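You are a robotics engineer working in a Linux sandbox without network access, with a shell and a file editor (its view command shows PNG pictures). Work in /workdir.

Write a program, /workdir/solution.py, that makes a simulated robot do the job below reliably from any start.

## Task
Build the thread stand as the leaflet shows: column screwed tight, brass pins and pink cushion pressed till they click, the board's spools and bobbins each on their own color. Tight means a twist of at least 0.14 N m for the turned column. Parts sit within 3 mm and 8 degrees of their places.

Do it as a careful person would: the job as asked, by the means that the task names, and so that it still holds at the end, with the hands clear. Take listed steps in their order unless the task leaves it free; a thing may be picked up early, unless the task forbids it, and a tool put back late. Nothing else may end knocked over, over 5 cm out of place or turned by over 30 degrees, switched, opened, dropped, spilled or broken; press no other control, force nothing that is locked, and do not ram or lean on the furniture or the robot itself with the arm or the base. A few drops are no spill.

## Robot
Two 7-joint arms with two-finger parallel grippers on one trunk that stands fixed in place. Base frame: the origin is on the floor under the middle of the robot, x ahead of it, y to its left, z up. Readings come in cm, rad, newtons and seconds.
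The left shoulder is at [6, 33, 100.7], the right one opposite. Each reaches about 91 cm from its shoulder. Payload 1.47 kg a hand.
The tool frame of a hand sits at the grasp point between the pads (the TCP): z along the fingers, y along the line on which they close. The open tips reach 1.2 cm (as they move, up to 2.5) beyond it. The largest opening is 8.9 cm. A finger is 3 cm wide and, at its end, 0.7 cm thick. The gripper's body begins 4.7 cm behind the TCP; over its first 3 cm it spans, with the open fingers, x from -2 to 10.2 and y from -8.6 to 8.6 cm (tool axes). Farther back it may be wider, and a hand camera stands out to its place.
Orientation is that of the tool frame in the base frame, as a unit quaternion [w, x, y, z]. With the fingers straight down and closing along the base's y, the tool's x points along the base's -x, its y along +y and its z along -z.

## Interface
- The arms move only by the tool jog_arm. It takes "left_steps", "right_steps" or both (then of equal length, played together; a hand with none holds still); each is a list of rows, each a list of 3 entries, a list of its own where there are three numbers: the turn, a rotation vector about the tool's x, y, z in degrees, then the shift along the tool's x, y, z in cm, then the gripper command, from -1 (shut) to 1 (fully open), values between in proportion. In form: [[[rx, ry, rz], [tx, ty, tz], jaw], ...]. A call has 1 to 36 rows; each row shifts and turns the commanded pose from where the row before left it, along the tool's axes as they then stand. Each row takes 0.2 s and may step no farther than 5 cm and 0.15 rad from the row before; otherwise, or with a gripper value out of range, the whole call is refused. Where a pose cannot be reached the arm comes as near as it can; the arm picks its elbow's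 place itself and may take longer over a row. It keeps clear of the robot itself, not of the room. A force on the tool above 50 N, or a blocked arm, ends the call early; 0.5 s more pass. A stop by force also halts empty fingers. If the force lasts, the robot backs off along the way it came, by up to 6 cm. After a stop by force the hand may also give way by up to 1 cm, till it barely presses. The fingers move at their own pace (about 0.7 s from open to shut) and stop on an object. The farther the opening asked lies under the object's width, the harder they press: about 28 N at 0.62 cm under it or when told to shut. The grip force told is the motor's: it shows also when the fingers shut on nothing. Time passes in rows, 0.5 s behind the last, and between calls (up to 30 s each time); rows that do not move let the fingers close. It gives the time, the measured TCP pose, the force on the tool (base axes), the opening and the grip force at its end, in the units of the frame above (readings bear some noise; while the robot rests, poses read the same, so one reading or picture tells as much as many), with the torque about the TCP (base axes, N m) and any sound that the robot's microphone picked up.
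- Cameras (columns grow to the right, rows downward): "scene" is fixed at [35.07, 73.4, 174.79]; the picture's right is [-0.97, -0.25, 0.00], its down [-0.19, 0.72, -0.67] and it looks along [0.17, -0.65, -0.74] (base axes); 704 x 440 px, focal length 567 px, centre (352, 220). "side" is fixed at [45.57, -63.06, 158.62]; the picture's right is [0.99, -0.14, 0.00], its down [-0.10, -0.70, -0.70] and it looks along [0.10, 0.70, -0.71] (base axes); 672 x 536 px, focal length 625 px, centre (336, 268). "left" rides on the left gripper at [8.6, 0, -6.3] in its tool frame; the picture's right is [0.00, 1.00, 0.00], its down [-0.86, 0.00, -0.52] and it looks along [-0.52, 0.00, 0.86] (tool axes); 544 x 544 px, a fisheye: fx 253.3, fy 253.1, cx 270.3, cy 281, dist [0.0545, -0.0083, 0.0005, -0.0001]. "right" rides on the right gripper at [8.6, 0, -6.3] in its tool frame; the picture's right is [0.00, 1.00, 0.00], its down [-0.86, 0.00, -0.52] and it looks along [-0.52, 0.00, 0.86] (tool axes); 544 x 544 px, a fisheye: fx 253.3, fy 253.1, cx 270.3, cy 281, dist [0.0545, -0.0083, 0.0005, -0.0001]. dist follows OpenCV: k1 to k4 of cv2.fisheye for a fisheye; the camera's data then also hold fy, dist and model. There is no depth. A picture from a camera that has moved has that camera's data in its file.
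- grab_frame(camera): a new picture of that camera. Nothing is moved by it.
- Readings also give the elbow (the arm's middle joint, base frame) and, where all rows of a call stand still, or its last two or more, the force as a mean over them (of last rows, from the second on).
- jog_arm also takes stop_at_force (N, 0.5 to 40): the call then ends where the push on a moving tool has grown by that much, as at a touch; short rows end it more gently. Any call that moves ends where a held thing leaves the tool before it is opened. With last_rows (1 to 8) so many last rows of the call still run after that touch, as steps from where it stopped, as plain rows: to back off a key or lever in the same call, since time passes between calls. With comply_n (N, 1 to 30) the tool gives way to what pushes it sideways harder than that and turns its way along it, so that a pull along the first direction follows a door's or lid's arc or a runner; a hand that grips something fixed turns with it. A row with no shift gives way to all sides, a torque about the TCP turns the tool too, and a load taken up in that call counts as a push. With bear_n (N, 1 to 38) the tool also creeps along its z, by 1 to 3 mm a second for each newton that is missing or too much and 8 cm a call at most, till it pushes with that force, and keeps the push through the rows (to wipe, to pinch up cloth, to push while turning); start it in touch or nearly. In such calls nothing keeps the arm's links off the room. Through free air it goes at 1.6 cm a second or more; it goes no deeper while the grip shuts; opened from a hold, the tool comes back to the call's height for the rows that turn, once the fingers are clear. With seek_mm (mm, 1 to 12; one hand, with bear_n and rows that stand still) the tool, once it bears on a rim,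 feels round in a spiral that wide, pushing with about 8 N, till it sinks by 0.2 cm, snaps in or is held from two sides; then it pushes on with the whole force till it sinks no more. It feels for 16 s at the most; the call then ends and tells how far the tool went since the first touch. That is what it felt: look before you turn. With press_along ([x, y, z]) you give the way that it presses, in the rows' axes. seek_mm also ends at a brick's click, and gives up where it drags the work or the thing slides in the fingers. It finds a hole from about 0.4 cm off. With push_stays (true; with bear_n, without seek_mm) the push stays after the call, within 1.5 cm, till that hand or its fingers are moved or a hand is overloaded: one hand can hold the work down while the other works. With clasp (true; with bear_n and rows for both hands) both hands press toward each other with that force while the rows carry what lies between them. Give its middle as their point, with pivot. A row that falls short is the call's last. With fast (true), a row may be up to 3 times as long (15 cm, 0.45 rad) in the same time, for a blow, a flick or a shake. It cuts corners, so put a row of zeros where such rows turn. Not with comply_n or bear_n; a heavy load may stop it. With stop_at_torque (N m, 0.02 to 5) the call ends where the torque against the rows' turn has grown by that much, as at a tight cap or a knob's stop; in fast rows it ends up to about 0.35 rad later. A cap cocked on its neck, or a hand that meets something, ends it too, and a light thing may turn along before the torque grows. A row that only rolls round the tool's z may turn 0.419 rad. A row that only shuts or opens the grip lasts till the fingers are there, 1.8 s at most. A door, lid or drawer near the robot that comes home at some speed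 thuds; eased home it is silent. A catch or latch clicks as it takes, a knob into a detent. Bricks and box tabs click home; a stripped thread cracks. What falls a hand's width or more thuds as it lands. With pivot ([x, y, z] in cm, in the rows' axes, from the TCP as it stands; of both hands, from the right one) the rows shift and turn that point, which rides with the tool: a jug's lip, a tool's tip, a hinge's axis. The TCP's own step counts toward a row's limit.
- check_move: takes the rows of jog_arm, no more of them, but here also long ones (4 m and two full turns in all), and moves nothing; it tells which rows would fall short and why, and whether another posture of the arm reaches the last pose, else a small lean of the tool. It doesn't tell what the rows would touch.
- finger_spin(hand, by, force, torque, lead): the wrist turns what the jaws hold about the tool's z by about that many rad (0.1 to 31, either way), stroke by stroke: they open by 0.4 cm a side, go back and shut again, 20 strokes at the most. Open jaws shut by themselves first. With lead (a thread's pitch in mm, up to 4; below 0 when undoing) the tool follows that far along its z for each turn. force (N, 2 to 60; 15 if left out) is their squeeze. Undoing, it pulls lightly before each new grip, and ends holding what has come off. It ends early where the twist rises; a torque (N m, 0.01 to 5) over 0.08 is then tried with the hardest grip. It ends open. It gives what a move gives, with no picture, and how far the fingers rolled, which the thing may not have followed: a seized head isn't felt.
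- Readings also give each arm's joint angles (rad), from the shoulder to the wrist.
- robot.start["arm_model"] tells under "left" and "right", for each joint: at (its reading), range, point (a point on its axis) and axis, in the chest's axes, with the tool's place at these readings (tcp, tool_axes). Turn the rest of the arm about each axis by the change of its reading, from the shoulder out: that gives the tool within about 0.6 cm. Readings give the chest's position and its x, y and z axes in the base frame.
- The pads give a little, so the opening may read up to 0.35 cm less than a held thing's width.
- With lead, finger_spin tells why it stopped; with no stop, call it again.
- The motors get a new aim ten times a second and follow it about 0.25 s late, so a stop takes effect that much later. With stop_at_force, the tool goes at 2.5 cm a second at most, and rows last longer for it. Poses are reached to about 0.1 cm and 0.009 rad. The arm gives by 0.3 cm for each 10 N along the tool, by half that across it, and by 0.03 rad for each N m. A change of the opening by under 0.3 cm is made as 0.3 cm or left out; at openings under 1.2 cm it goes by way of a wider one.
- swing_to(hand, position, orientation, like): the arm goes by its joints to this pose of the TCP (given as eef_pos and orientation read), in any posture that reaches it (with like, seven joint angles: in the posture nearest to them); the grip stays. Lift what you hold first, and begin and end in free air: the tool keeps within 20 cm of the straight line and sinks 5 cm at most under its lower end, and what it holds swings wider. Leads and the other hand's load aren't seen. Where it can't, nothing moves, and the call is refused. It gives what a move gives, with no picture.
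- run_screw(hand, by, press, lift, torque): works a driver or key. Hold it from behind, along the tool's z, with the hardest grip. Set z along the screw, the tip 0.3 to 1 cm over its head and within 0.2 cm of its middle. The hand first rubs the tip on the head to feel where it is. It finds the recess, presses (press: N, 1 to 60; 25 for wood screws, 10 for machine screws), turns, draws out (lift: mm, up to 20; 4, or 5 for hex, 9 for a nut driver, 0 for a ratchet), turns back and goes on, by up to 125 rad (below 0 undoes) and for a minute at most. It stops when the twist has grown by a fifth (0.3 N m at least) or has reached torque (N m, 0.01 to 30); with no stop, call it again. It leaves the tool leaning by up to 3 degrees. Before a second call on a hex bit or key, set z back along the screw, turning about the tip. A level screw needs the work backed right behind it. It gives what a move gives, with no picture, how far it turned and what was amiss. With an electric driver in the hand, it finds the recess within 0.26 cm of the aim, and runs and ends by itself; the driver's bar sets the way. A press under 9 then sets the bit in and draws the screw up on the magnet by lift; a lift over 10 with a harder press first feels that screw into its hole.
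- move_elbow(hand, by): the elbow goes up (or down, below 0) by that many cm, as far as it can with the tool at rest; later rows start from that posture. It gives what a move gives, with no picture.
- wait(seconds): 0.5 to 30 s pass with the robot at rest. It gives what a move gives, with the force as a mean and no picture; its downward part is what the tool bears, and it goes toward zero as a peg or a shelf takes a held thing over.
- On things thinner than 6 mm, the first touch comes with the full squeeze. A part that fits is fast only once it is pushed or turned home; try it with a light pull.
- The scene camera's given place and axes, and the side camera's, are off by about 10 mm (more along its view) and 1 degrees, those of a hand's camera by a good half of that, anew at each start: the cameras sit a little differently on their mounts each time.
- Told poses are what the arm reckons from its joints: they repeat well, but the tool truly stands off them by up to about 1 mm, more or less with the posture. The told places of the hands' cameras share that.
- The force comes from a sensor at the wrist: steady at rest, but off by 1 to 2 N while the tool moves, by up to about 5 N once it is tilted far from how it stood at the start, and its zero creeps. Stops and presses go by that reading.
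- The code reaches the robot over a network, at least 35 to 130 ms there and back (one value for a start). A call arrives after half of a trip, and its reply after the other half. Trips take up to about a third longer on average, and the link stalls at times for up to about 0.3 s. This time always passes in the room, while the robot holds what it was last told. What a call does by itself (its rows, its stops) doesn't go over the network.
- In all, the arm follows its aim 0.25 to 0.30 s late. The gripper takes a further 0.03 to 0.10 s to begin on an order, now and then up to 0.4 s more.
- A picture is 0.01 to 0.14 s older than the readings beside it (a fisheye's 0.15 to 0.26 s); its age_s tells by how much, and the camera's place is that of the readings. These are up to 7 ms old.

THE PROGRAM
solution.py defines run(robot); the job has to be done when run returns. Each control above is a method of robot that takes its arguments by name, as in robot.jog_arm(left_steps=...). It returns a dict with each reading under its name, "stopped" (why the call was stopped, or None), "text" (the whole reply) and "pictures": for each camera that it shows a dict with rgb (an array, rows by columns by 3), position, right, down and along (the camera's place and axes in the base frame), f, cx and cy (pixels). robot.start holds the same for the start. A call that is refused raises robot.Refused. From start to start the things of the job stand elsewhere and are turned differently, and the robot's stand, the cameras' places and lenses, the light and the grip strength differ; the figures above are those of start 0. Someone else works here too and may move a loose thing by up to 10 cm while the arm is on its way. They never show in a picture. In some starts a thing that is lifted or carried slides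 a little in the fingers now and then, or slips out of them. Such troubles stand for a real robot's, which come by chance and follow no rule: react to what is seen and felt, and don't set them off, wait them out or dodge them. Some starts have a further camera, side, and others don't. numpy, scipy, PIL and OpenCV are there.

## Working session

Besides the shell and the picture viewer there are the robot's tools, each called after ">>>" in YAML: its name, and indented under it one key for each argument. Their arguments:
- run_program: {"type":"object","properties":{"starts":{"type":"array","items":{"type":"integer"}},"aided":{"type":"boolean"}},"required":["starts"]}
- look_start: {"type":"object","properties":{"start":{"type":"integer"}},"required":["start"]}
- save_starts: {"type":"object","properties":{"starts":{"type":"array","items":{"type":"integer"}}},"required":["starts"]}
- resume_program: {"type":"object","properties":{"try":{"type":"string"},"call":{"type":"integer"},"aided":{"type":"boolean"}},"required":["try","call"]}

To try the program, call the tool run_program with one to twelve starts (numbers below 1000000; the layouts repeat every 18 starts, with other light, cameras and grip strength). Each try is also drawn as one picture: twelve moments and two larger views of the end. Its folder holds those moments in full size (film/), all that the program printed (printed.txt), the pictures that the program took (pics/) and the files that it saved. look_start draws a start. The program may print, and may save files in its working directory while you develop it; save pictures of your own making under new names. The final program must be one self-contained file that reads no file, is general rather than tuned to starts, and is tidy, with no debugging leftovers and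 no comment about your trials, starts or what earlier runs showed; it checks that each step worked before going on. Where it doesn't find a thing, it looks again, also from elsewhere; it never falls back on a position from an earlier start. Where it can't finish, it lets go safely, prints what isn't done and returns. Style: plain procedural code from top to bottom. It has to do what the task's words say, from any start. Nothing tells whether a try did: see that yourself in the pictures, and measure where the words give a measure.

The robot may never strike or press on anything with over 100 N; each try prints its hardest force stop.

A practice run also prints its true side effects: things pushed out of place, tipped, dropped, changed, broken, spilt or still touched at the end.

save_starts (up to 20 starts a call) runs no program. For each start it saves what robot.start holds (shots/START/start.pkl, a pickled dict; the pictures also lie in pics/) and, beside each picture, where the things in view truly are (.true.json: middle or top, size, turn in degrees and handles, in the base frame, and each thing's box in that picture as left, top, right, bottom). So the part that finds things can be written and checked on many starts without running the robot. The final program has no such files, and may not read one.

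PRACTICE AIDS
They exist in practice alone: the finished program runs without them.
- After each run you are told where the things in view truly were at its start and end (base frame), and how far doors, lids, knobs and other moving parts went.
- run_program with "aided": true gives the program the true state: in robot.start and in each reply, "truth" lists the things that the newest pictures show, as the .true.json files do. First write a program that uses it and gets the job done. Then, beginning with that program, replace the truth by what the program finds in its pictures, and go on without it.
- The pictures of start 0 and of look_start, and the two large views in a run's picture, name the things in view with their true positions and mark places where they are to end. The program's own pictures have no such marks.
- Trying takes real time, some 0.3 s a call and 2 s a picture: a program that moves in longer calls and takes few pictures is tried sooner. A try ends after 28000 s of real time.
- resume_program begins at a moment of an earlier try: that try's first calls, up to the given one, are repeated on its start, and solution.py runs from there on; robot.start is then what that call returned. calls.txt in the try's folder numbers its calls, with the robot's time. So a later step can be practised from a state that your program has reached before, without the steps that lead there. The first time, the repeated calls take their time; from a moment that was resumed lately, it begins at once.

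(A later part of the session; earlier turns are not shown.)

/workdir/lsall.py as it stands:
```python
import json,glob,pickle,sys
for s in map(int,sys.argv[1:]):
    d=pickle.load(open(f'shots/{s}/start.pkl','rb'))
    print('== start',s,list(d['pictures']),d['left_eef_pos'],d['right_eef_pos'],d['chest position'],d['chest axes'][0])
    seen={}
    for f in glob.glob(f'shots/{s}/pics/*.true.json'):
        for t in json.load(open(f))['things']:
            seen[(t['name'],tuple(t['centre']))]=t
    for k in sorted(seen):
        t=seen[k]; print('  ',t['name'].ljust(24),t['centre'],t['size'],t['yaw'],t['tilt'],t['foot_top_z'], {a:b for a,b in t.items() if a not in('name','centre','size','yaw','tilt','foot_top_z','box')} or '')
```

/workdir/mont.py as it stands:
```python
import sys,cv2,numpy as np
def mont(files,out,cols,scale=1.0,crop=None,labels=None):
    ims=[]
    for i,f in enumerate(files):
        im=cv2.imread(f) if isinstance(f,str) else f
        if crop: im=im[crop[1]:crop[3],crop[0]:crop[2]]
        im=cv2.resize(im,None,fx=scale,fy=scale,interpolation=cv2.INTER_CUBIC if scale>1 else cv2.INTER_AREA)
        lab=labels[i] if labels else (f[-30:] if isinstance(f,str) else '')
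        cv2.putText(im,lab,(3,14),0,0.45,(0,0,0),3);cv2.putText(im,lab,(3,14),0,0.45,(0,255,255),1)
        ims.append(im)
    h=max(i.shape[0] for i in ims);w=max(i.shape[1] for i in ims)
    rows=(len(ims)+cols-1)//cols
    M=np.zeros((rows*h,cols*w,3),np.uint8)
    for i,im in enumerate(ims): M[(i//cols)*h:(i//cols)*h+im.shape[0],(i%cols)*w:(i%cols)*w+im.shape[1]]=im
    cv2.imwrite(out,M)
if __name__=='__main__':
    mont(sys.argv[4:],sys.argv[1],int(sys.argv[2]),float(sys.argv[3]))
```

View /workdir/v/a.png

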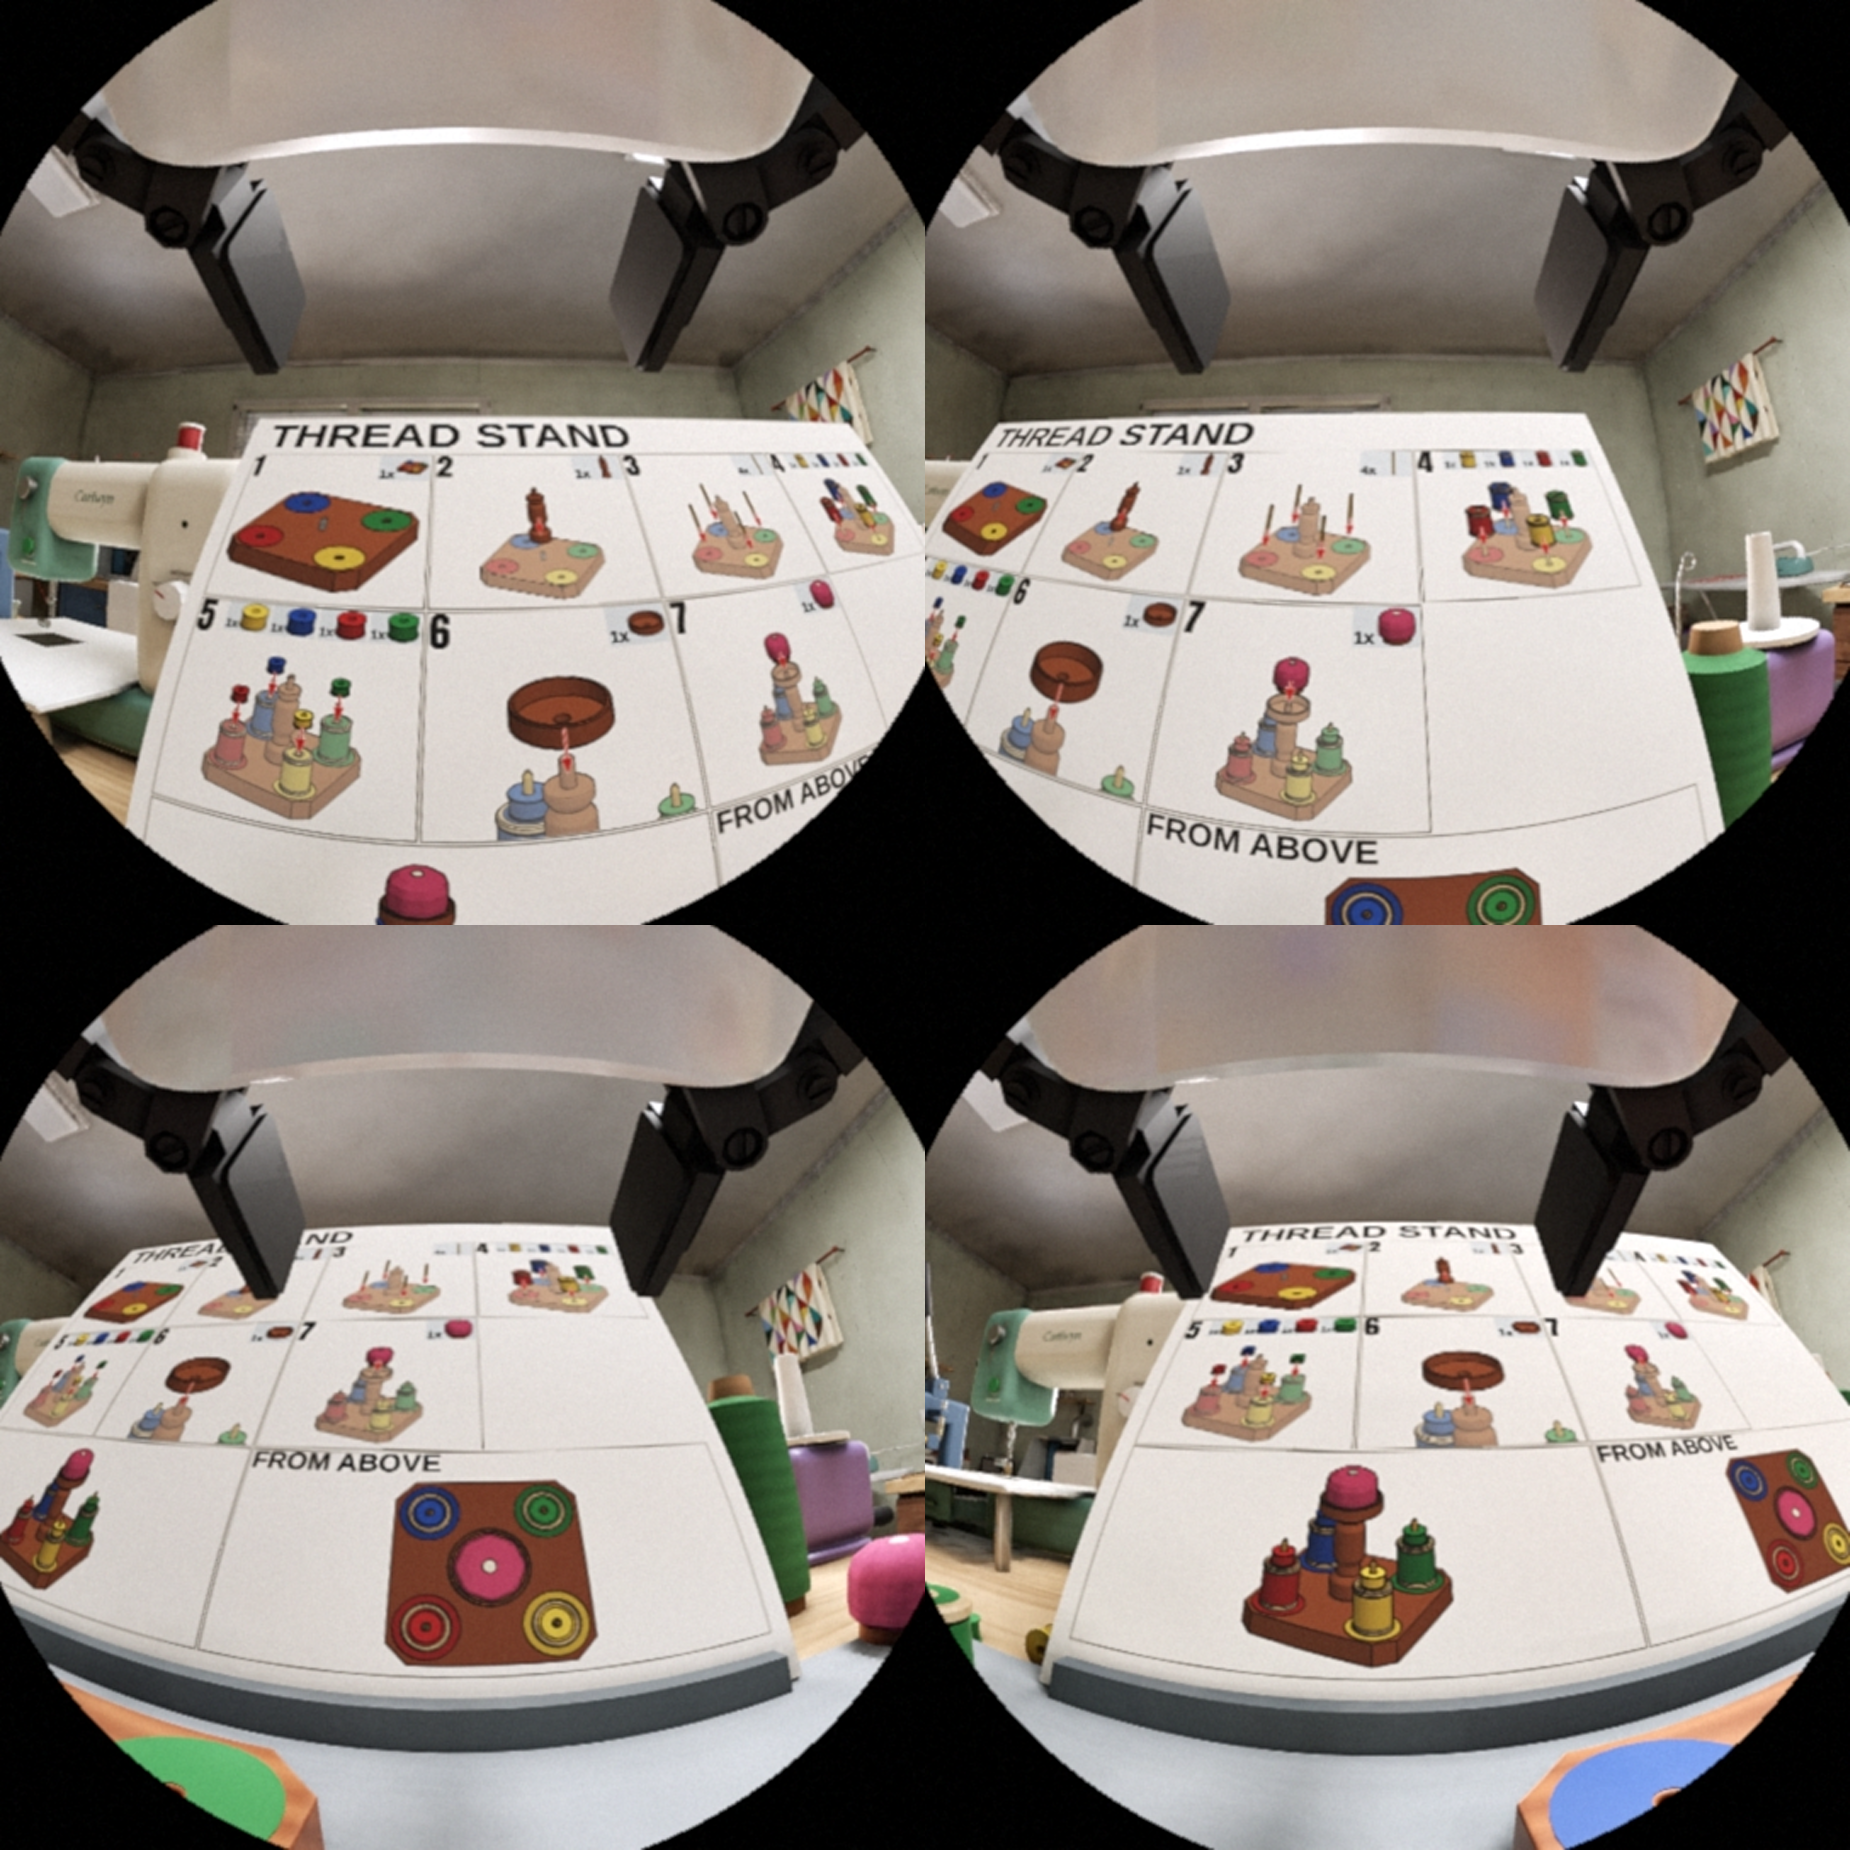

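View /workdir/v/b.png

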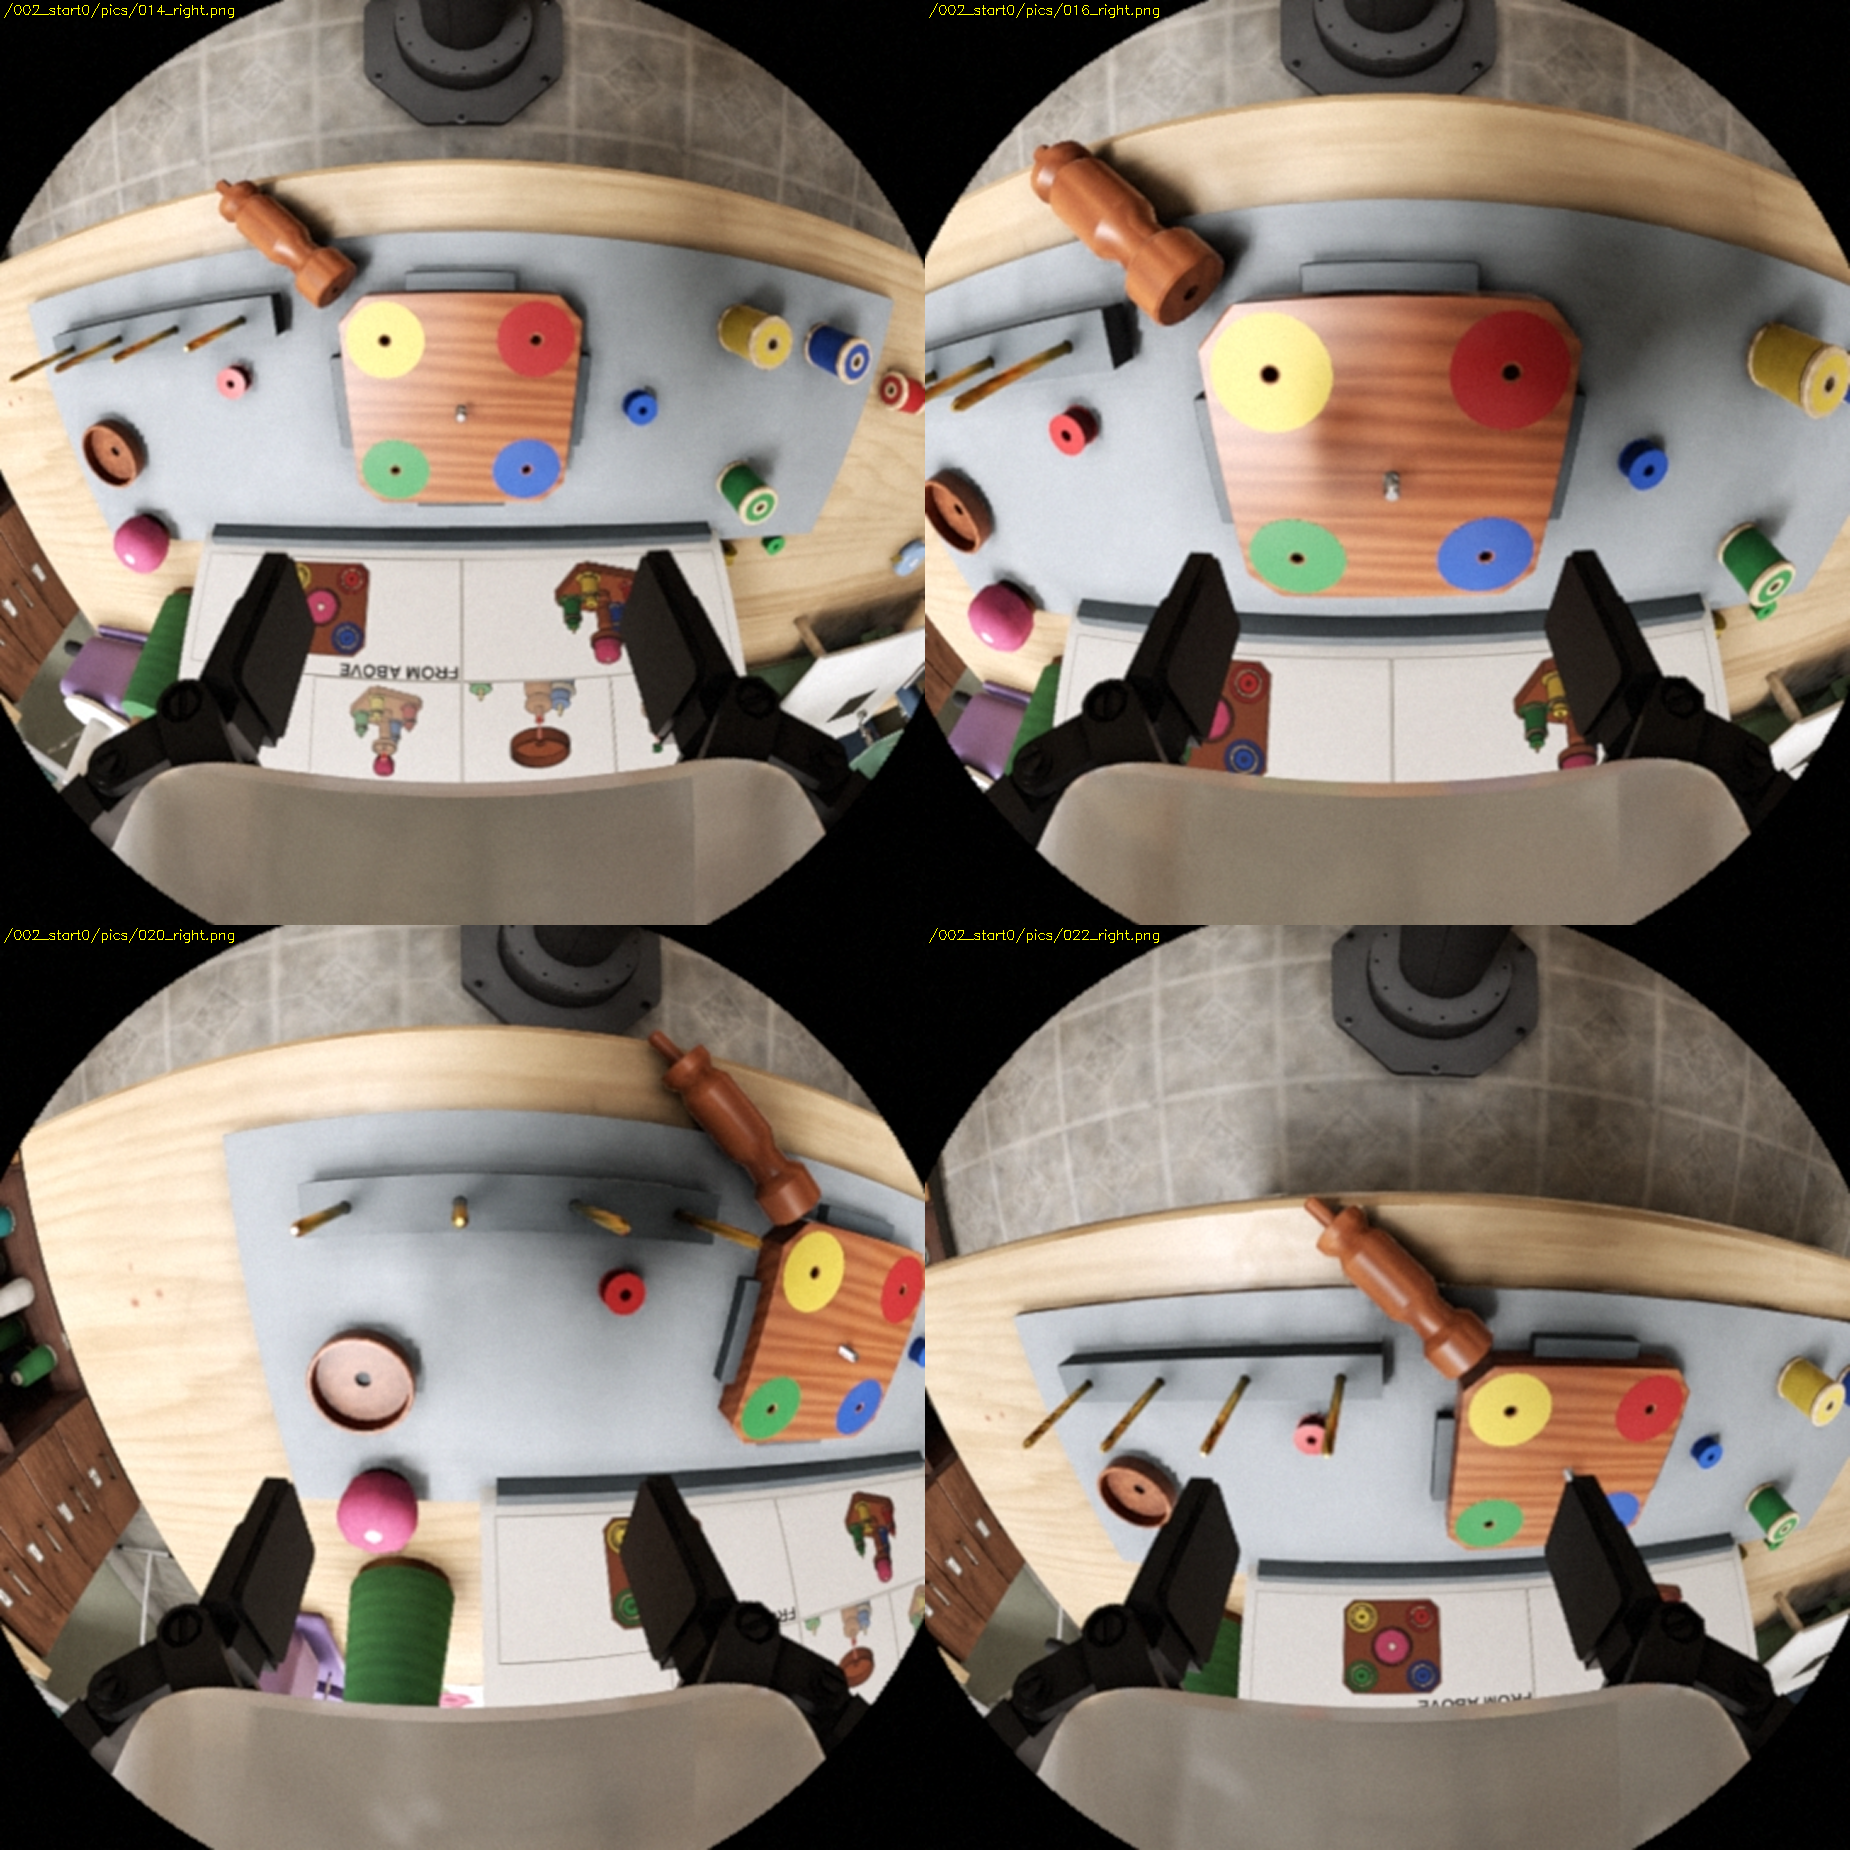

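```bash
cd /workdir
cat > devlib.py <<'E'
import numpy as np, pickle
from scipy.spatial.transform import Rotation as Rot
np.set_printoptions(precision=3,suppress=True,linewidth=160)
def rot_of(q): return Rot.from_quat([q[1],q[2],q[3],q[0]]).as_matrix()
def quat_of(R):
    q=Rot.from_matrix(R).as_quat(); return [float(q[3]),float(q[0]),float(q[1]),float(q[2])]
DOWN=np.diag([-1.,1,-1])
def Rz(a): return Rot.from_euler('z',a,degrees=True).as_matrix()
def Ry(a): return Rot.from_euler('y',a,degrees=True).as_matrix()
def Rx(a): return Rot.from_euler('x',a,degrees=True).as_matrix()
def tool(yaw,lean=0):
    "yaw: azimuth of the camera side; lean>0: fingers point toward the camera side"
    return Rz(yaw)@Ry(-lean)@np.diag([1.,-1,-1])
S={'jaw':{'left':1,'right':1}}
def rows_to(p0,R0,p1,R1,jaw,step=4.5):
    rv=Rot.from_matrix(R0.T@R1).as_rotvec()
    n=int(max(1,np.ceil(np.linalg.norm(p1-p0)/step),np.ceil(np.linalg.norm(rv)/0.14)))
    rows=[];R=R0
    for i in range(n):
        rows.append([list(map(float,np.degrees(rv/n))),list(map(float,R.T@((p1-p0)/n))),jaw])
        R=R@Rot.from_rotvec(rv/n).as_matrix()
    return rows
def pose(h):
    r=S['r']; return np.array(r[h+'_eef_pos']),rot_of(r[h+'_orientation'])
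def go(robot,h,p,R,jaw=None,step=4.5,quiet=False,**kw):
    if jaw is None: jaw=S['jaw'][h]
    S['jaw'][h]=jaw
    rows=rows_to(*pose(h),np.array(p,float),R,jaw,step)
    for i in range(0,len(rows),36):
        S['r']=robot.jog_arm(**{h+'_steps':rows[i:i+36]},**kw)
    r=S['r']
    if not quiet: print('go',h,np.array(p),'err',np.array(r[h+'_eef_pos'])-p,np.round(np.degrees(Rot.from_matrix(R.T@rot_of(r[h+'_orientation'])).as_rotvec()),2),r['stopped'],'F',r[h+'_force'],'w',r[h+'_width'],r[h+'_gripper_force'])
    return r
Z=lambda j:[[0,0,0],[0,0,0],j]
E
cat devlib.py > solution.py; cat >> solution.py <<'E'
def run(robot):
    S['r']=robot.start
    h='right'
    def show(t):
        r=S['r']; print('   ',t,r['time'],r[h+'_eef_pos'],r[h+'_orientation'],r[h+'_joint angles'],r[h+'_force'])
    go(robot,h,[50,-10,112],tool(120)); show('a')
    go(robot,h,[55,-10,110],tool(20)); show('a')
    for p in ([55,5,110],[55,-10,110],[60,-10,104],[60,-9.9,104],[60,-9.8,104],[60,-9.7,104],[60,-9.8,104],[60,-9.9,104],[60,-10,104]):
        go(robot,h,p,tool(20)); show('a')
        S['r']=robot.wait(seconds=0.5); show('w')
        S['r']=robot.jog_arm(right_steps=[Z(1)]); show('z')
    print(S['r']['text'])
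    print('relative steps')
    for d in [0.05]*6+[-0.05]*6:
        S['r']=robot.jog_arm(right_steps=[[[0,0,0],[0,d,0],1]]); show('s')
    r=robot.check_move(right_steps=[[[0,0,0],[5,0,0],1],[[0,0,0],[5,0,0],1],[[0,0,0],[15,0,0],1]]); print(r)
    r=robot.check_move(right_steps=[[[0,0,0],[1,0,0],1]]); print({k:v for k,v in r.items() if k!='truth'})
    go(robot,h,[48,0,108],tool(0))
    S['r']=robot.swing_to(hand='left',position=[45,22,106],orientation=quat_of(tool(-90,60)))
    print(S['r']['text'])
    for yaw,j in ((0,1),(0,-0.3),(0,-1),(-90,-0.3),(90,-0.3)):
        if yaw==90: go(robot,h,[48,0,108],tool(0),j)
        go(robot,h,[48,0,108],tool(yaw),j)
        S['r']=robot.wait(seconds=1)
        print(S['r']['right_width'])
        robot.grab_frame(camera='left')
        robot.grab_frame(camera='right')
E
```

```text
(no output)
```

>>> run_program:
  starts: [0]

```text
start 0: the program ran to its end; ended at 70 s after 66 calls; force stops 0; side effects: none; picture: runs/003_start0/film.png
truly, at the start (base frame, cm): green wooden spool middle [65.0, 20.0, 88.9], turned -103.0 degrees; green plastic bobbin middle [72.3, 27.8, 86.6], turned -14.0 degrees; red wooden spool middle [56.4, 36.1, 87.5], turned 177.0 degrees; red plastic bobbin middle [57.2, -15.4, 87.5], turned -61.0 degrees; blue wooden spool middle [53.8, 24.4, 88.9], turned 176.0 degrees; blue plastic bobbin middle [59.3, 10.4, 87.5], turned 39.0 degrees; yellow wooden spool middle [53.6, 16.7, 88.9], turned 145.0 degrees; yellow plastic bobbin middle [73.0, 22.3, 86.9], turned -90.0 degrees; cushion collar middle [62.0, -28.2, 87.7], turned 138.0 degrees; turned column middle [48.5, -11.1, 88.0], turned -43.0 degrees; brass pin middle [53.2, -13.5, 90.7], turned -90.0 degrees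; brass pin middle [53.2, -18.3, 90.7], turned -90.0 degrees; brass pin middle [53.2, -23.1, 90.7], turned -90.0 degrees; brass pin middle [53.2, -27.9, 90.7], turned -90.0 degrees; pink cushion top middle [70.1, -28.1, 88.9], turned -10.0 degrees; thread stand base middle [59.0, -1.0, 88.5], turned -90.0 degrees
truly, at the end (base frame, cm): green wooden spool middle [65.0, 20.0, 88.9], turned -103.0 degrees; green plastic bobbin middle [72.3, 27.8, 86.6], turned -14.0 degrees; red wooden spool middle [56.4, 36.1, 87.5], turned 177.0 degrees; red plastic bobbin middle [57.2, -15.4, 87.5], turned -61.0 degrees; blue wooden spool middle [53.8, 24.4, 88.9], turned 176.0 degrees; blue plastic bobbin middle [59.3, 10.4, 87.5], turned 39.0 degrees; yellow wooden spool middle [53.6, 16.7, 88.9], turned 145.0 degrees; yellow plastic bobbin middle [73.0, 22.3, 86.9], turned -90.0 degrees; cushion collar middle [62.0, -28.2, 87.7], turned 138.0 degrees; turned column middle [48.5, -11.1, 88.0], turned -43.0 degrees; brass pin middle [53.2, -13.5, 90.7], turned -90.0 degrees; brass pin middle [53.2, -18.3, 90.7], turned -90.0 degrees; brass pin middle [53.2, -23.1, 90.7], turned -90.0 degrees; brass pin middle [53.2, -27.9, 90.7], turned -90.0 degrees; pink cushion top middle [70.1, -28.1, 88.9], turned -10.0 degrees; thread stand base middle [59.0, -1.0, 88.5], turned -90.0 degrees
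103.97] [0.0, 0.985, 0.174, 0.0] [0.942, 0.496, -0.77, 1.302, 0.339, 1.473, -0.148] [0.1, 0.1, 0.1]
    s 40.0 [60.16, -10.19, 103.96] [0.0, 0.985, 0.174, 0.0] [0.942, 0.496, -0.77, 1.302, 0.339, 1.473, -0.148] [0.3, 0.0, 0.0]
    s 40.8 [60.12, -10.07, 103.96] [0.0, 0.985, 0.174, 0.0] [0.942, 0.497, -0.77, 1.302, 0.339, 1.475, -0.147] [0.3, -0.2, 0.1]
    s 41.6 [60.13, -10.09, 103.95] [0.0, 0.985, 0.174, 0.0] [0.942, 0.497, -0.77, 1.302, 0.339, 1.473, -0.147] [0.1, -0.2, -0.1]
    s 42.4 [60.07, -9.97, 103.97] [0.0, 0.985, 0.174, 0.0] [0.944, 0.497, -0.77, 1.3, 0.339, 1.475, -0.145] [0.3, -0.3, 0.0]
{'stopped': None, 'text': 'right hand would fall short: row 2, 3 (row 2: the arm is stretched; short by 2.6 cm and 0.0 rad; no clear posture reaches the last pose from here)', 'right hand would fall short': 'row 2, 3 (row 2: the arm is stretched; short by 2.6 cm and 0.0 rad; no clear posture reaches the last pose from here)', 'pictures': {}}
{'stopped': None, 'text': 'every row is in reach', 'every row is in reach': '', 'pictures': {}}
go right [ 48   0 108] err [-0.06 -0.04 -0.14] [-0.23  0.    0.23] None F [0.0, -0.3, -0.7] w 8.88 0.0
time: 48.9
left_eef_pos: [44.96, 21.96, 106.01]
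left_orientation: [0.354, 0.613, -0.611, 0.353]
left_force: [1.5, 0.3, -0.2]
left_wrist_torque: [-0.03, 0.1, -0.19]
left_width: 8.88
left_gripper_force: 0.0
left_joint angles: [1.44, -1.293, -1.222, 2.327, -0.227, 1.021, -1.131]
left_elbow: [7.3, 61.11, 110.5]
right_eef_pos: [48.02, -0.05, 107.9]
right_orientation: [0.002, 1.0, -0.001, 0.001]
right_force: [0.1, -0.1, -0.1]
right_wrist_torque: [0.01, 0.01, 0.0]
right_width: 8.88
right_gripper_force: 0.1
right_joint angles: [1.363, 0.278, -0.838, 1.47, 0.202, 1.487, 0.529]
right_elbow: [12.19, -22.6, 127.89]
chest position: [-0.0, -0.0, 100.7]
chest axes: [[1.0, -0.0001, 0.0], [0.0001, 1.0, 0.0], [0.0, 0.0, 1.0]]
go right [ 48   0 108] err [0.   0.05 0.02] [-0.23  0.11  0.11] None F [0.1, -0.1, -0.3] w 8.88 0.0
8.88
go right [ 48   0 108] err [0.   0.01 0.02] [ 0.23 -0.11  0.11] None F [0.1, -0.2, -0.4] w 3.08 0.1
3.08
go right [ 48   0 108] err [0.   0.01 0.02] [ 0.23 -0.11  0.11] None F [0.1, -0.2, -0.3] w 0.0 22.8
0.0
go right [ 48   0 108] err [-0.03 -0.   -0.03] [ 0.16  0.   -0.16] None F [0.0, 0.0, -0.4] w 3.08 0.1
3.08
go right [ 48   0 108] err [-0.07 -0.02  0.01] [-0.11  0.   -0.11] None F [0.2, -0.4, 0.1] w 3.08 0.2
go right [ 48   0 108] err [ 0.06 -0.01  0.03] [-0.16  0.    0.16] None F [0.2, -0.2, 0.1] w 3.08 0.0
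3.08
```

```bash
cd /workdir; head -80 runs/003_start0/printed.txt | cut -c1-170; python3 -c "
import cv2,glob
from mont import mont
f=sorted(glob.glob('runs/003_start0/pics/*_left.png'))[1:]
g=sorted(glob.glob('runs/003_start0/pics/*_right.png'))[1:]
mont(f+[g[1]],'v/a.png',3,1.0)
"
```

```text
go right [ 50 -10 112] err [ 0.05 -0.02  0.01] [-0.11 -0.2   0.  ] None F [0.2, 0.3, 0.1] w 8.88 0.1
    a 2.2 [50.05, -10.02, 112.01] [0.002, 0.5, 0.866, 0.0] [1.04, 0.101, -0.602, 1.501, 0.054, 1.557, -1.653] [0.2, 0.3, 0.1]
go right [ 55 -10 110] err [-0.01  0.01 -0.03] [ 0.13 -0.09  0.08] None F [0.0, 0.2, 0.1] w 8.88 0.1
    a 5.4 [54.99, -9.99, 109.97] [-0.001, 0.985, 0.173, -0.001] [1.056, 0.312, -0.782, 1.354, 0.22, 1.562, -0.051] [0.0, 0.2, 0.1]
go right [ 55   5 110] err [-0.11  0.02  0.06] [ 0.    0.   -0.04] None F [0.1, -0.3, 0.6] w 8.88 0.1
    a 6.8 [54.89, 5.02, 110.06] [0.0, 0.985, 0.174, 0.0] [0.92, 0.735, -0.66, 0.684, 0.436, 1.815, 0.161] [0.1, -0.3, 0.6]
    w 7.9 [54.89, 5.02, 110.01] [-0.001, 0.985, 0.174, -0.001] [0.92, 0.731, -0.66, 0.689, 0.438, 1.812, 0.159] [0.1, 0.0, -0.3]
    z 8.7 [54.89, 5.02, 110.01] [-0.001, 0.985, 0.174, -0.001] [0.92, 0.731, -0.66, 0.689, 0.438, 1.812, 0.159] [0.3, 0.1, 0.0]
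go right [ 55 -10 110] err [ 0.03 -0.01  0.01] [ 0.23  0.04 -0.04] None F [0.1, -0.2, -0.2] w 8.88 0.1
    a 10.2 [55.03, -10.01, 110.01] [-0.002, 0.985, 0.174, 0.0] [1.082, 0.325, -0.824, 1.351, 0.239, 1.566, -0.066] [0.1, -0.2, -0.2]
    w 11.3 [55.04, -9.99, 110.02] [-0.001, 0.985, 0.174, -0.001] [1.082, 0.326, -0.824, 1.349, 0.239, 1.567, -0.065] [0.1, -0.1, -0.1]
    z 12.1 [55.04, -9.99, 110.02] [-0.001, 0.985, 0.174, -0.001] [1.082, 0.326, -0.824, 1.349, 0.239, 1.567, -0.065] [0.2, 0.0, -0.2]
go right [ 60 -10 104] err [-0.07 -0.04  0.09] [-0.02  0.11 -0.15] None F [0.1, -0.1, -0.3] w 8.88 0.1
    a 13.9 [59.93, -10.04, 104.09] [0.0, 0.985, 0.175, 0.001] [0.951, 0.492, -0.775, 1.307, 0.339, 1.475, -0.145] [0.1, -0.1, -0.3]
    w 15.0 [59.94, -10.03, 104.06] [0.0, 0.985, 0.175, 0.0] [0.951, 0.492, -0.775, 1.306, 0.339, 1.475, -0.145] [0.4, 0.0, 0.0]
    z 16.6 [60.04, -10.01, 103.93] [0.0, 0.985, 0.175, 0.0] [0.948, 0.497, -0.773, 1.304, 0.34, 1.475, -0.147] [0.1, 0.0, 0.2]
go right [ 60.   -9.9 104. ] err [-0.07 -0.04  0.1 ] [ 0.    0.   -0.15] None F [0.1, 0.3, -0.1] w 8.88 0.1
    a 17.4 [59.93, -9.94, 104.1] [0.0, 0.985, 0.175, 0.0] [0.951, 0.492, -0.773, 1.306, 0.339, 1.475, -0.143] [0.1, 0.3, -0.1]
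    w 18.4 [59.94, -9.94, 104.07] [0.0, 0.985, 0.175, 0.0] [0.951, 0.492, -0.773, 1.306, 0.339, 1.475, -0.143] [0.2, 0.2, -0.2]
    z 19.2 [59.94, -9.94, 104.08] [0.0, 0.985, 0.175, 0.0] [0.951, 0.492, -0.773, 1.306, 0.339, 1.475, -0.143] [0.1, 0.1, -0.3]
go right [ 60.   -9.8 104. ] err [ 0.04  0.03 -0.03] [ 0.    0.   -0.15] None F [0.0, -0.1, 0.0] w 8.88 0.0
    a 20.0 [60.04, -9.77, 103.97] [0.0, 0.985, 0.175, 0.0] [0.948, 0.499, -0.771, 1.299, 0.34, 1.477, -0.141] [0.0, -0.1, 0.0]
    w 21.1 [60.03, -9.78, 103.98] [0.0, 0.985, 0.175, 0.0] [0.948, 0.499, -0.771, 1.299, 0.34, 1.477, -0.141] [0.2, 0.2, 0.0]
    z 21.9 [60.04, -9.78, 103.98] [0.0, 0.985, 0.175, 0.0] [0.948, 0.499, -0.771, 1.299, 0.34, 1.477, -0.141] [0.2, -0.1, 0.1]
go right [ 60.   -9.7 104. ] err [ 0.02  0.02 -0.01] [0.   0.   0.42] None F [0.1, 0.0, 0.0] w 8.88 0.1
    a 22.7 [60.02, -9.68, 103.99] [0.0, 0.985, 0.17, 0.0] [0.949, 0.501, -0.771, 1.297, 0.342, 1.477, -0.133] [0.1, 0.0, 0.0]
    w 23.8 [60.02, -9.69, 103.98] [0.0, 0.985, 0.17, 0.0] [0.949, 0.501, -0.771, 1.297, 0.342, 1.477, -0.133] [0.2, -0.1, -0.1]
    z 24.6 [60.02, -9.69, 103.99] [0.0, 0.985, 0.17, 0.0] [0.949, 0.501, -0.771, 1.297, 0.342, 1.477, -0.133] [0.1, 0.1, -0.1]
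go right [ 60.   -9.8 104. ] err [-0.06  0.   -0.01] [ 0.    0.   -0.04] None F [0.0, -0.1, -0.1] w 8.88 0.0
    a 25.4 [59.94, -9.8, 103.99] [0.0, 0.985, 0.174, 0.0] [0.951, 0.494, -0.771, 1.306, 0.339, 1.473, -0.141] [0.0, -0.1, -0.1]
    w 26.4 [59.95, -9.8, 103.98] [0.0, 0.985, 0.174, 0.0] [0.951, 0.494, -0.771, 1.304, 0.339, 1.473, -0.141] [0.2, -0.2, -0.1]
    z 27.2 [59.95, -9.8, 103.99] [0.0, 0.985, 0.174, 0.0] [0.951, 0.494, -0.771, 1.304, 0.339, 1.473, -0.141] [0.3, 0.0, -0.3]
go right [ 60.   -9.9 104. ] err [-0.05  0.01  0.09] [ 0.    0.   -0.04] None F [0.1, 0.2, 0.0] w 8.88 0.1
    a 28.0 [59.95, -9.89, 104.09] [0.0, 0.985, 0.174, 0.0] [0.949, 0.494, -0.771, 1.302, 0.339, 1.477, -0.143] [0.1, 0.2, 0.0]
    w 29.1 [59.94, -9.89, 104.08] [0.0, 0.985, 0.174, 0.0] [0.949, 0.494, -0.771, 1.302, 0.339, 1.477, -0.143] [-0.1, -0.1, -0.1]
    z 29.9 [59.94, -9.89, 104.09] [0.0, 0.985, 0.174, 0.0] [0.949, 0.494, -0.771, 1.302, 0.339, 1.477, -0.143] [0.1, -0.1, 0.0]
go right [ 60 -10 104] err [ 0.09  0.01 -0.01] [ 0.    0.   -0.04] None F [0.4, -0.1, -0.1] w 8.88 0.1
    a 30.7 [60.09, -9.99, 103.99] [0.0, 0.985, 0.174, 0.0] [0.944, 0.497, -0.77, 1.3, 0.34, 1.475, -0.145] [0.4, -0.1, -0.1]
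    w 31.8 [60.08, -10.01, 103.99] [0.0, 0.985, 0.174, 0.0] [0.944, 0.497, -0.771, 1.3, 0.34, 1.475, -0.145] [0.2, 0.1, 0.0]
    z 32.6 [60.08, -10.0, 103.99] [0.0, 0.985, 0.174, 0.0] [0.944, 0.497, -0.771, 1.3, 0.34, 1.475, -0.145] [0.3, 0.1, -0.1]
time: 32.6
left_eef_pos: [36.32, 59.16, 111.91]
left_orientation: [0.0, 0.0, 1.0, 0.0]
left_force: [-0.1, 0.0, 0.1]
left_mean force: [-0.05, 0.02, 0.11]
left_wrist_torque: [0.0, -0.01, 0.0]
left_width: 8.88
left_gripper_force: 0.0
left_joint angles: [-0.693, -0.248, -0.016, 1.864, -0.003, 1.525, 2.433]
left_elbow: [4.29, 31.71, 130.41]
right_eef_pos: [60.08, -10.0, 103.99]
right_orientation: [0.0, 0.985, 0.174, 0.0]
right_force: [0.3, 0.1, -0.1]
right_mean force: [0.19, -0.05, -0.03]
right_wrist_torque: [-0.03, 0.05, 0.0]
right_width: 8.88
right_gripper_force: 0.0
right_joint angles: [0.944, 0.497, -0.771, 1.3, 0.34, 1.475, -0.145]
right_elbow: [19.1, -21.11, 124.6]
right joints allow a turn about the tool's z of: [3.491, -2.967]
chest position: [-0.0, -0.0, 100.7]
chest axes: [[1.0, 0.0, 0.0], [0.0, 1.0, 0.0], [0.0, 0.0, 1.0]]
relative steps
    s 33.4 [60.08, -10.0, 103.99] [0.0, 0.985, 0.174, 0.0] [0.944, 0.497, -0.771, 1.3, 0.34, 1.475, -0.145] [0.1, 0.0, 0.0]
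    s 34.2 [60.11, -10.09, 103.99] [0.0, 0.985, 0.174, 0.0] [0.944, 0.497, -0.771, 1.302, 0.34, 1.475, -0.147] [0.3, -0.1, 0.0]
    s 35.0 [60.1, -10.08, 103.99] [0.0, 0.985, 0.174, 0.0] [0.944, 0.497, -0.771, 1.302, 0.34, 1.475, -0.147] [0.2, -0.2, 0.1]
    s 35.8 [60.16, -10.21, 103.99] [0.0, 0.985, 0.174, 0.0] [0.942, 0.496, -0.771, 1.302, 0.339, 1.473, -0.148] [0.2, -0.1, 0.0]
    s 36.7 [60.17, -10.23, 103.99] [0.0, 0.985, 0.174, 0.0] [0.942, 0.496, -0.771, 1.302, 0.339, 1.473, -0.15] [-0.1, 0.0, 0.1]
    s 37.5 [60.16, -10.29, 103.96] [0.0, 0.985, 0.174, 0.0] [0.941, 0.496, -0.771, 1.304, 0.339, 1.473, -0.15] [0.0, 0.0, 0.2]
    s 38.3 [60.17, -10.29, 103.96] [0.0, 0.985, 0.174, 0.0] [0.941, 0.496, -0.771, 1.304, 0.339, 1.473, -0.15] [0.1, 0.0, 0.1]
    s 39.1 [60.15, -10.16, 103.97] [0.0, 0.985, 0.174, 0.0] [0.942, 0.496, -0.77, 1.302, 0.339, 1.473, -0.148] [0.1, 0.1, 0.1]
    s 40.0 [60.16, -10.19, 103.96] [0.0, 0.985, 0.174, 0.0] [0.942, 0.496, -0.77, 1.302, 0.339, 1.473, -0.148] [0.3, 0.0, 0.0]
    s 40.8 [60.12, -10.07, 103.96] [0.0, 0.985, 0.174, 0.0] [0.942, 0.497, -0.77, 1.302, 0.339, 1.475, -0.147] [0.3, -0.2, 0.1]
    s 41.6 [60.13, -10.09, 103.95] [0.0, 0.985, 0.174, 0.0] [0.942, 0.497, -0.77, 1.302, 0.339, 1.473, -0.147] [0.1, -0.2, -0.1]
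    s 42.4 [60.07, -9.97, 103.97] [0.0, 0.985, 0.174, 0.0] [0.944, 0.497, -0.77, 1.3, 0.339, 1.475, -0.145] [0.3, -0.3, 0.0]
{'stopped': None, 'text': 'right hand would fall short: row 2, 3 (row 2: the arm is stretched; short by 2.6 cm and 0.0 rad; no clear posture reaches the last pose from he
{'stopped': None, 'text': 'every row is in reach', 'every row is in reach': '', 'pictures': {}}
go right [ 48   0 108] err [-0.06 -0.04 -0.14] [-0.23  0.    0.23] None F [0.0, -0.3, -0.7] w 8.88 0.0
time: 48.9
left_eef_pos: [44.96, 21.96, 106.01]
```

View /workdir/v/a.png

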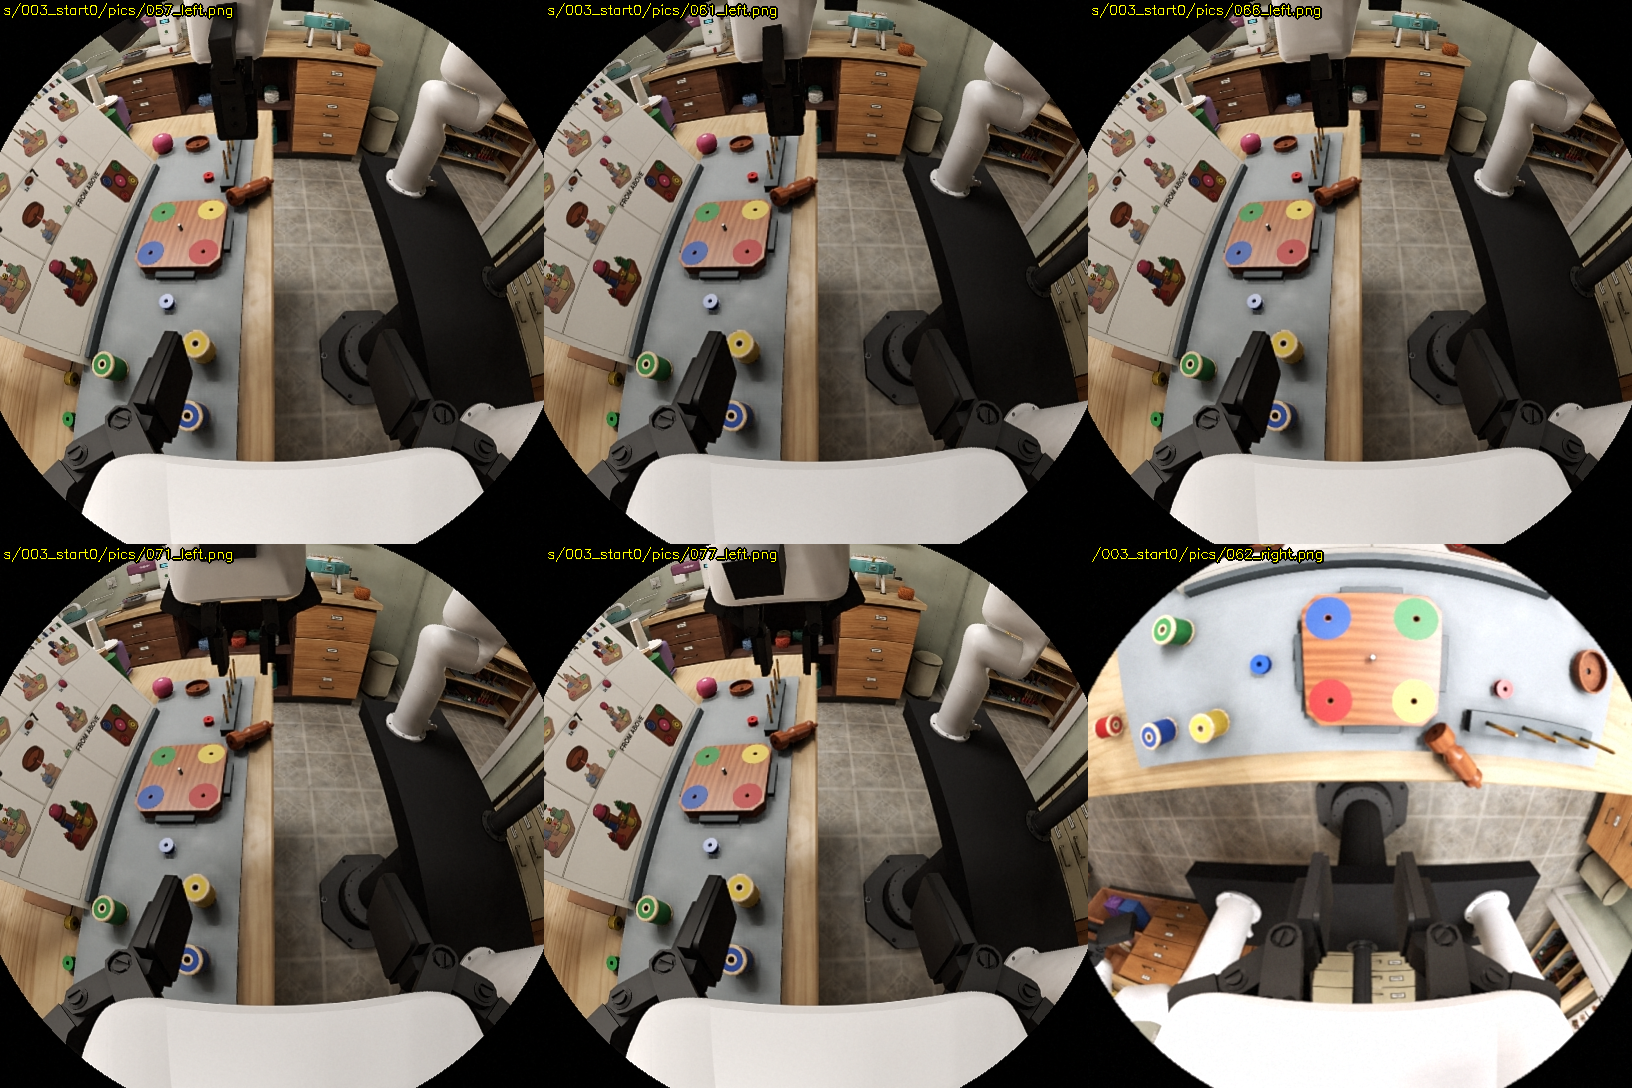

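```bash
cd /workdir
cat >> devlib.py <<'E'
SHOTS=[]
def shot(robot,h,tag=''):
    r=robot.grab_frame(camera=h)
    p=dict(r['pictures'][h]); p['hand']=h; p['tag']=tag
    p['reading']={k:v for k,v in S['r'].items() if k not in('pictures','text')}
    p['truth']=r.get('truth')
    SHOTS.append(p); return p
def dump(robot):
    pickle.dump({'shots':SHOTS,'arm_model':robot.start['arm_model']},open('shots.pkl','wb'))
def settle(robot):
    S['r']=robot.wait(seconds=0.5)
def aim(target,yaw,lean,dist):
    "tool pose whose camera looks at target from dist"
    R=tool(yaw,lean); a=R@np.array([-.52,0,.855])
    return np.array(target)-dist*a-R@np.array([8.6,0,-6.3]),R
E
cat devlib.py > solution.py; cat >> solution.py <<'E'
def run(robot):
    S['r']=robot.start
    B=np.array([59,-1,88.9])
    h='right'
    go(robot,h,[50,-10,112],tool(120))
    for yaw,lean,d in [(150,0,24),(120,0,18),(90,0,22),(60,10,18),(30,20,24),(0,30,18),(0,10,17),(-30,15,22),(-60,0,18),(-90,0,22),(-120,0,18),(0,45,20)]:
        p,R=aim(B,yaw,lean,d); go(robot,h,p,R); settle(robot); shot(robot,h,'cal')
    go(robot,h,[48,-8,106],tool(0))
    S['r']=robot.swing_to(hand='left',position=[48,12,112],orientation=quat_of(tool(-90,100)))
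    for yaw,j in ((0,1),(0,-0.3),(-90,-0.3),(-90,1),(0,1),(90,-1)):
        go(robot,h,[48,-14,104],tool(yaw),j)
        settle(robot)
        shot(robot,'left','grip')
    go(robot,h,[35,-35,112],tool(0),1)
    h='left'
    S['r']=robot.swing_to(hand='left',position=[50,12,112],orientation=quat_of(tool(-90,0)))
    for yaw,lean,d in [(-150,0,24),(-120,0,18),(-90,0,22),(-60,10,18),(-30,20,24),(0,30,18),(0,10,17),(30,15,22),(60,0,18),(90,0,22),(120,0,18),(0,45,20)]:
        p,R=aim(B,yaw,lean,d); go(robot,h,p,R); settle(robot); shot(robot,h,'cal')
    dump(robot)
E
```

```text
(no output)
```

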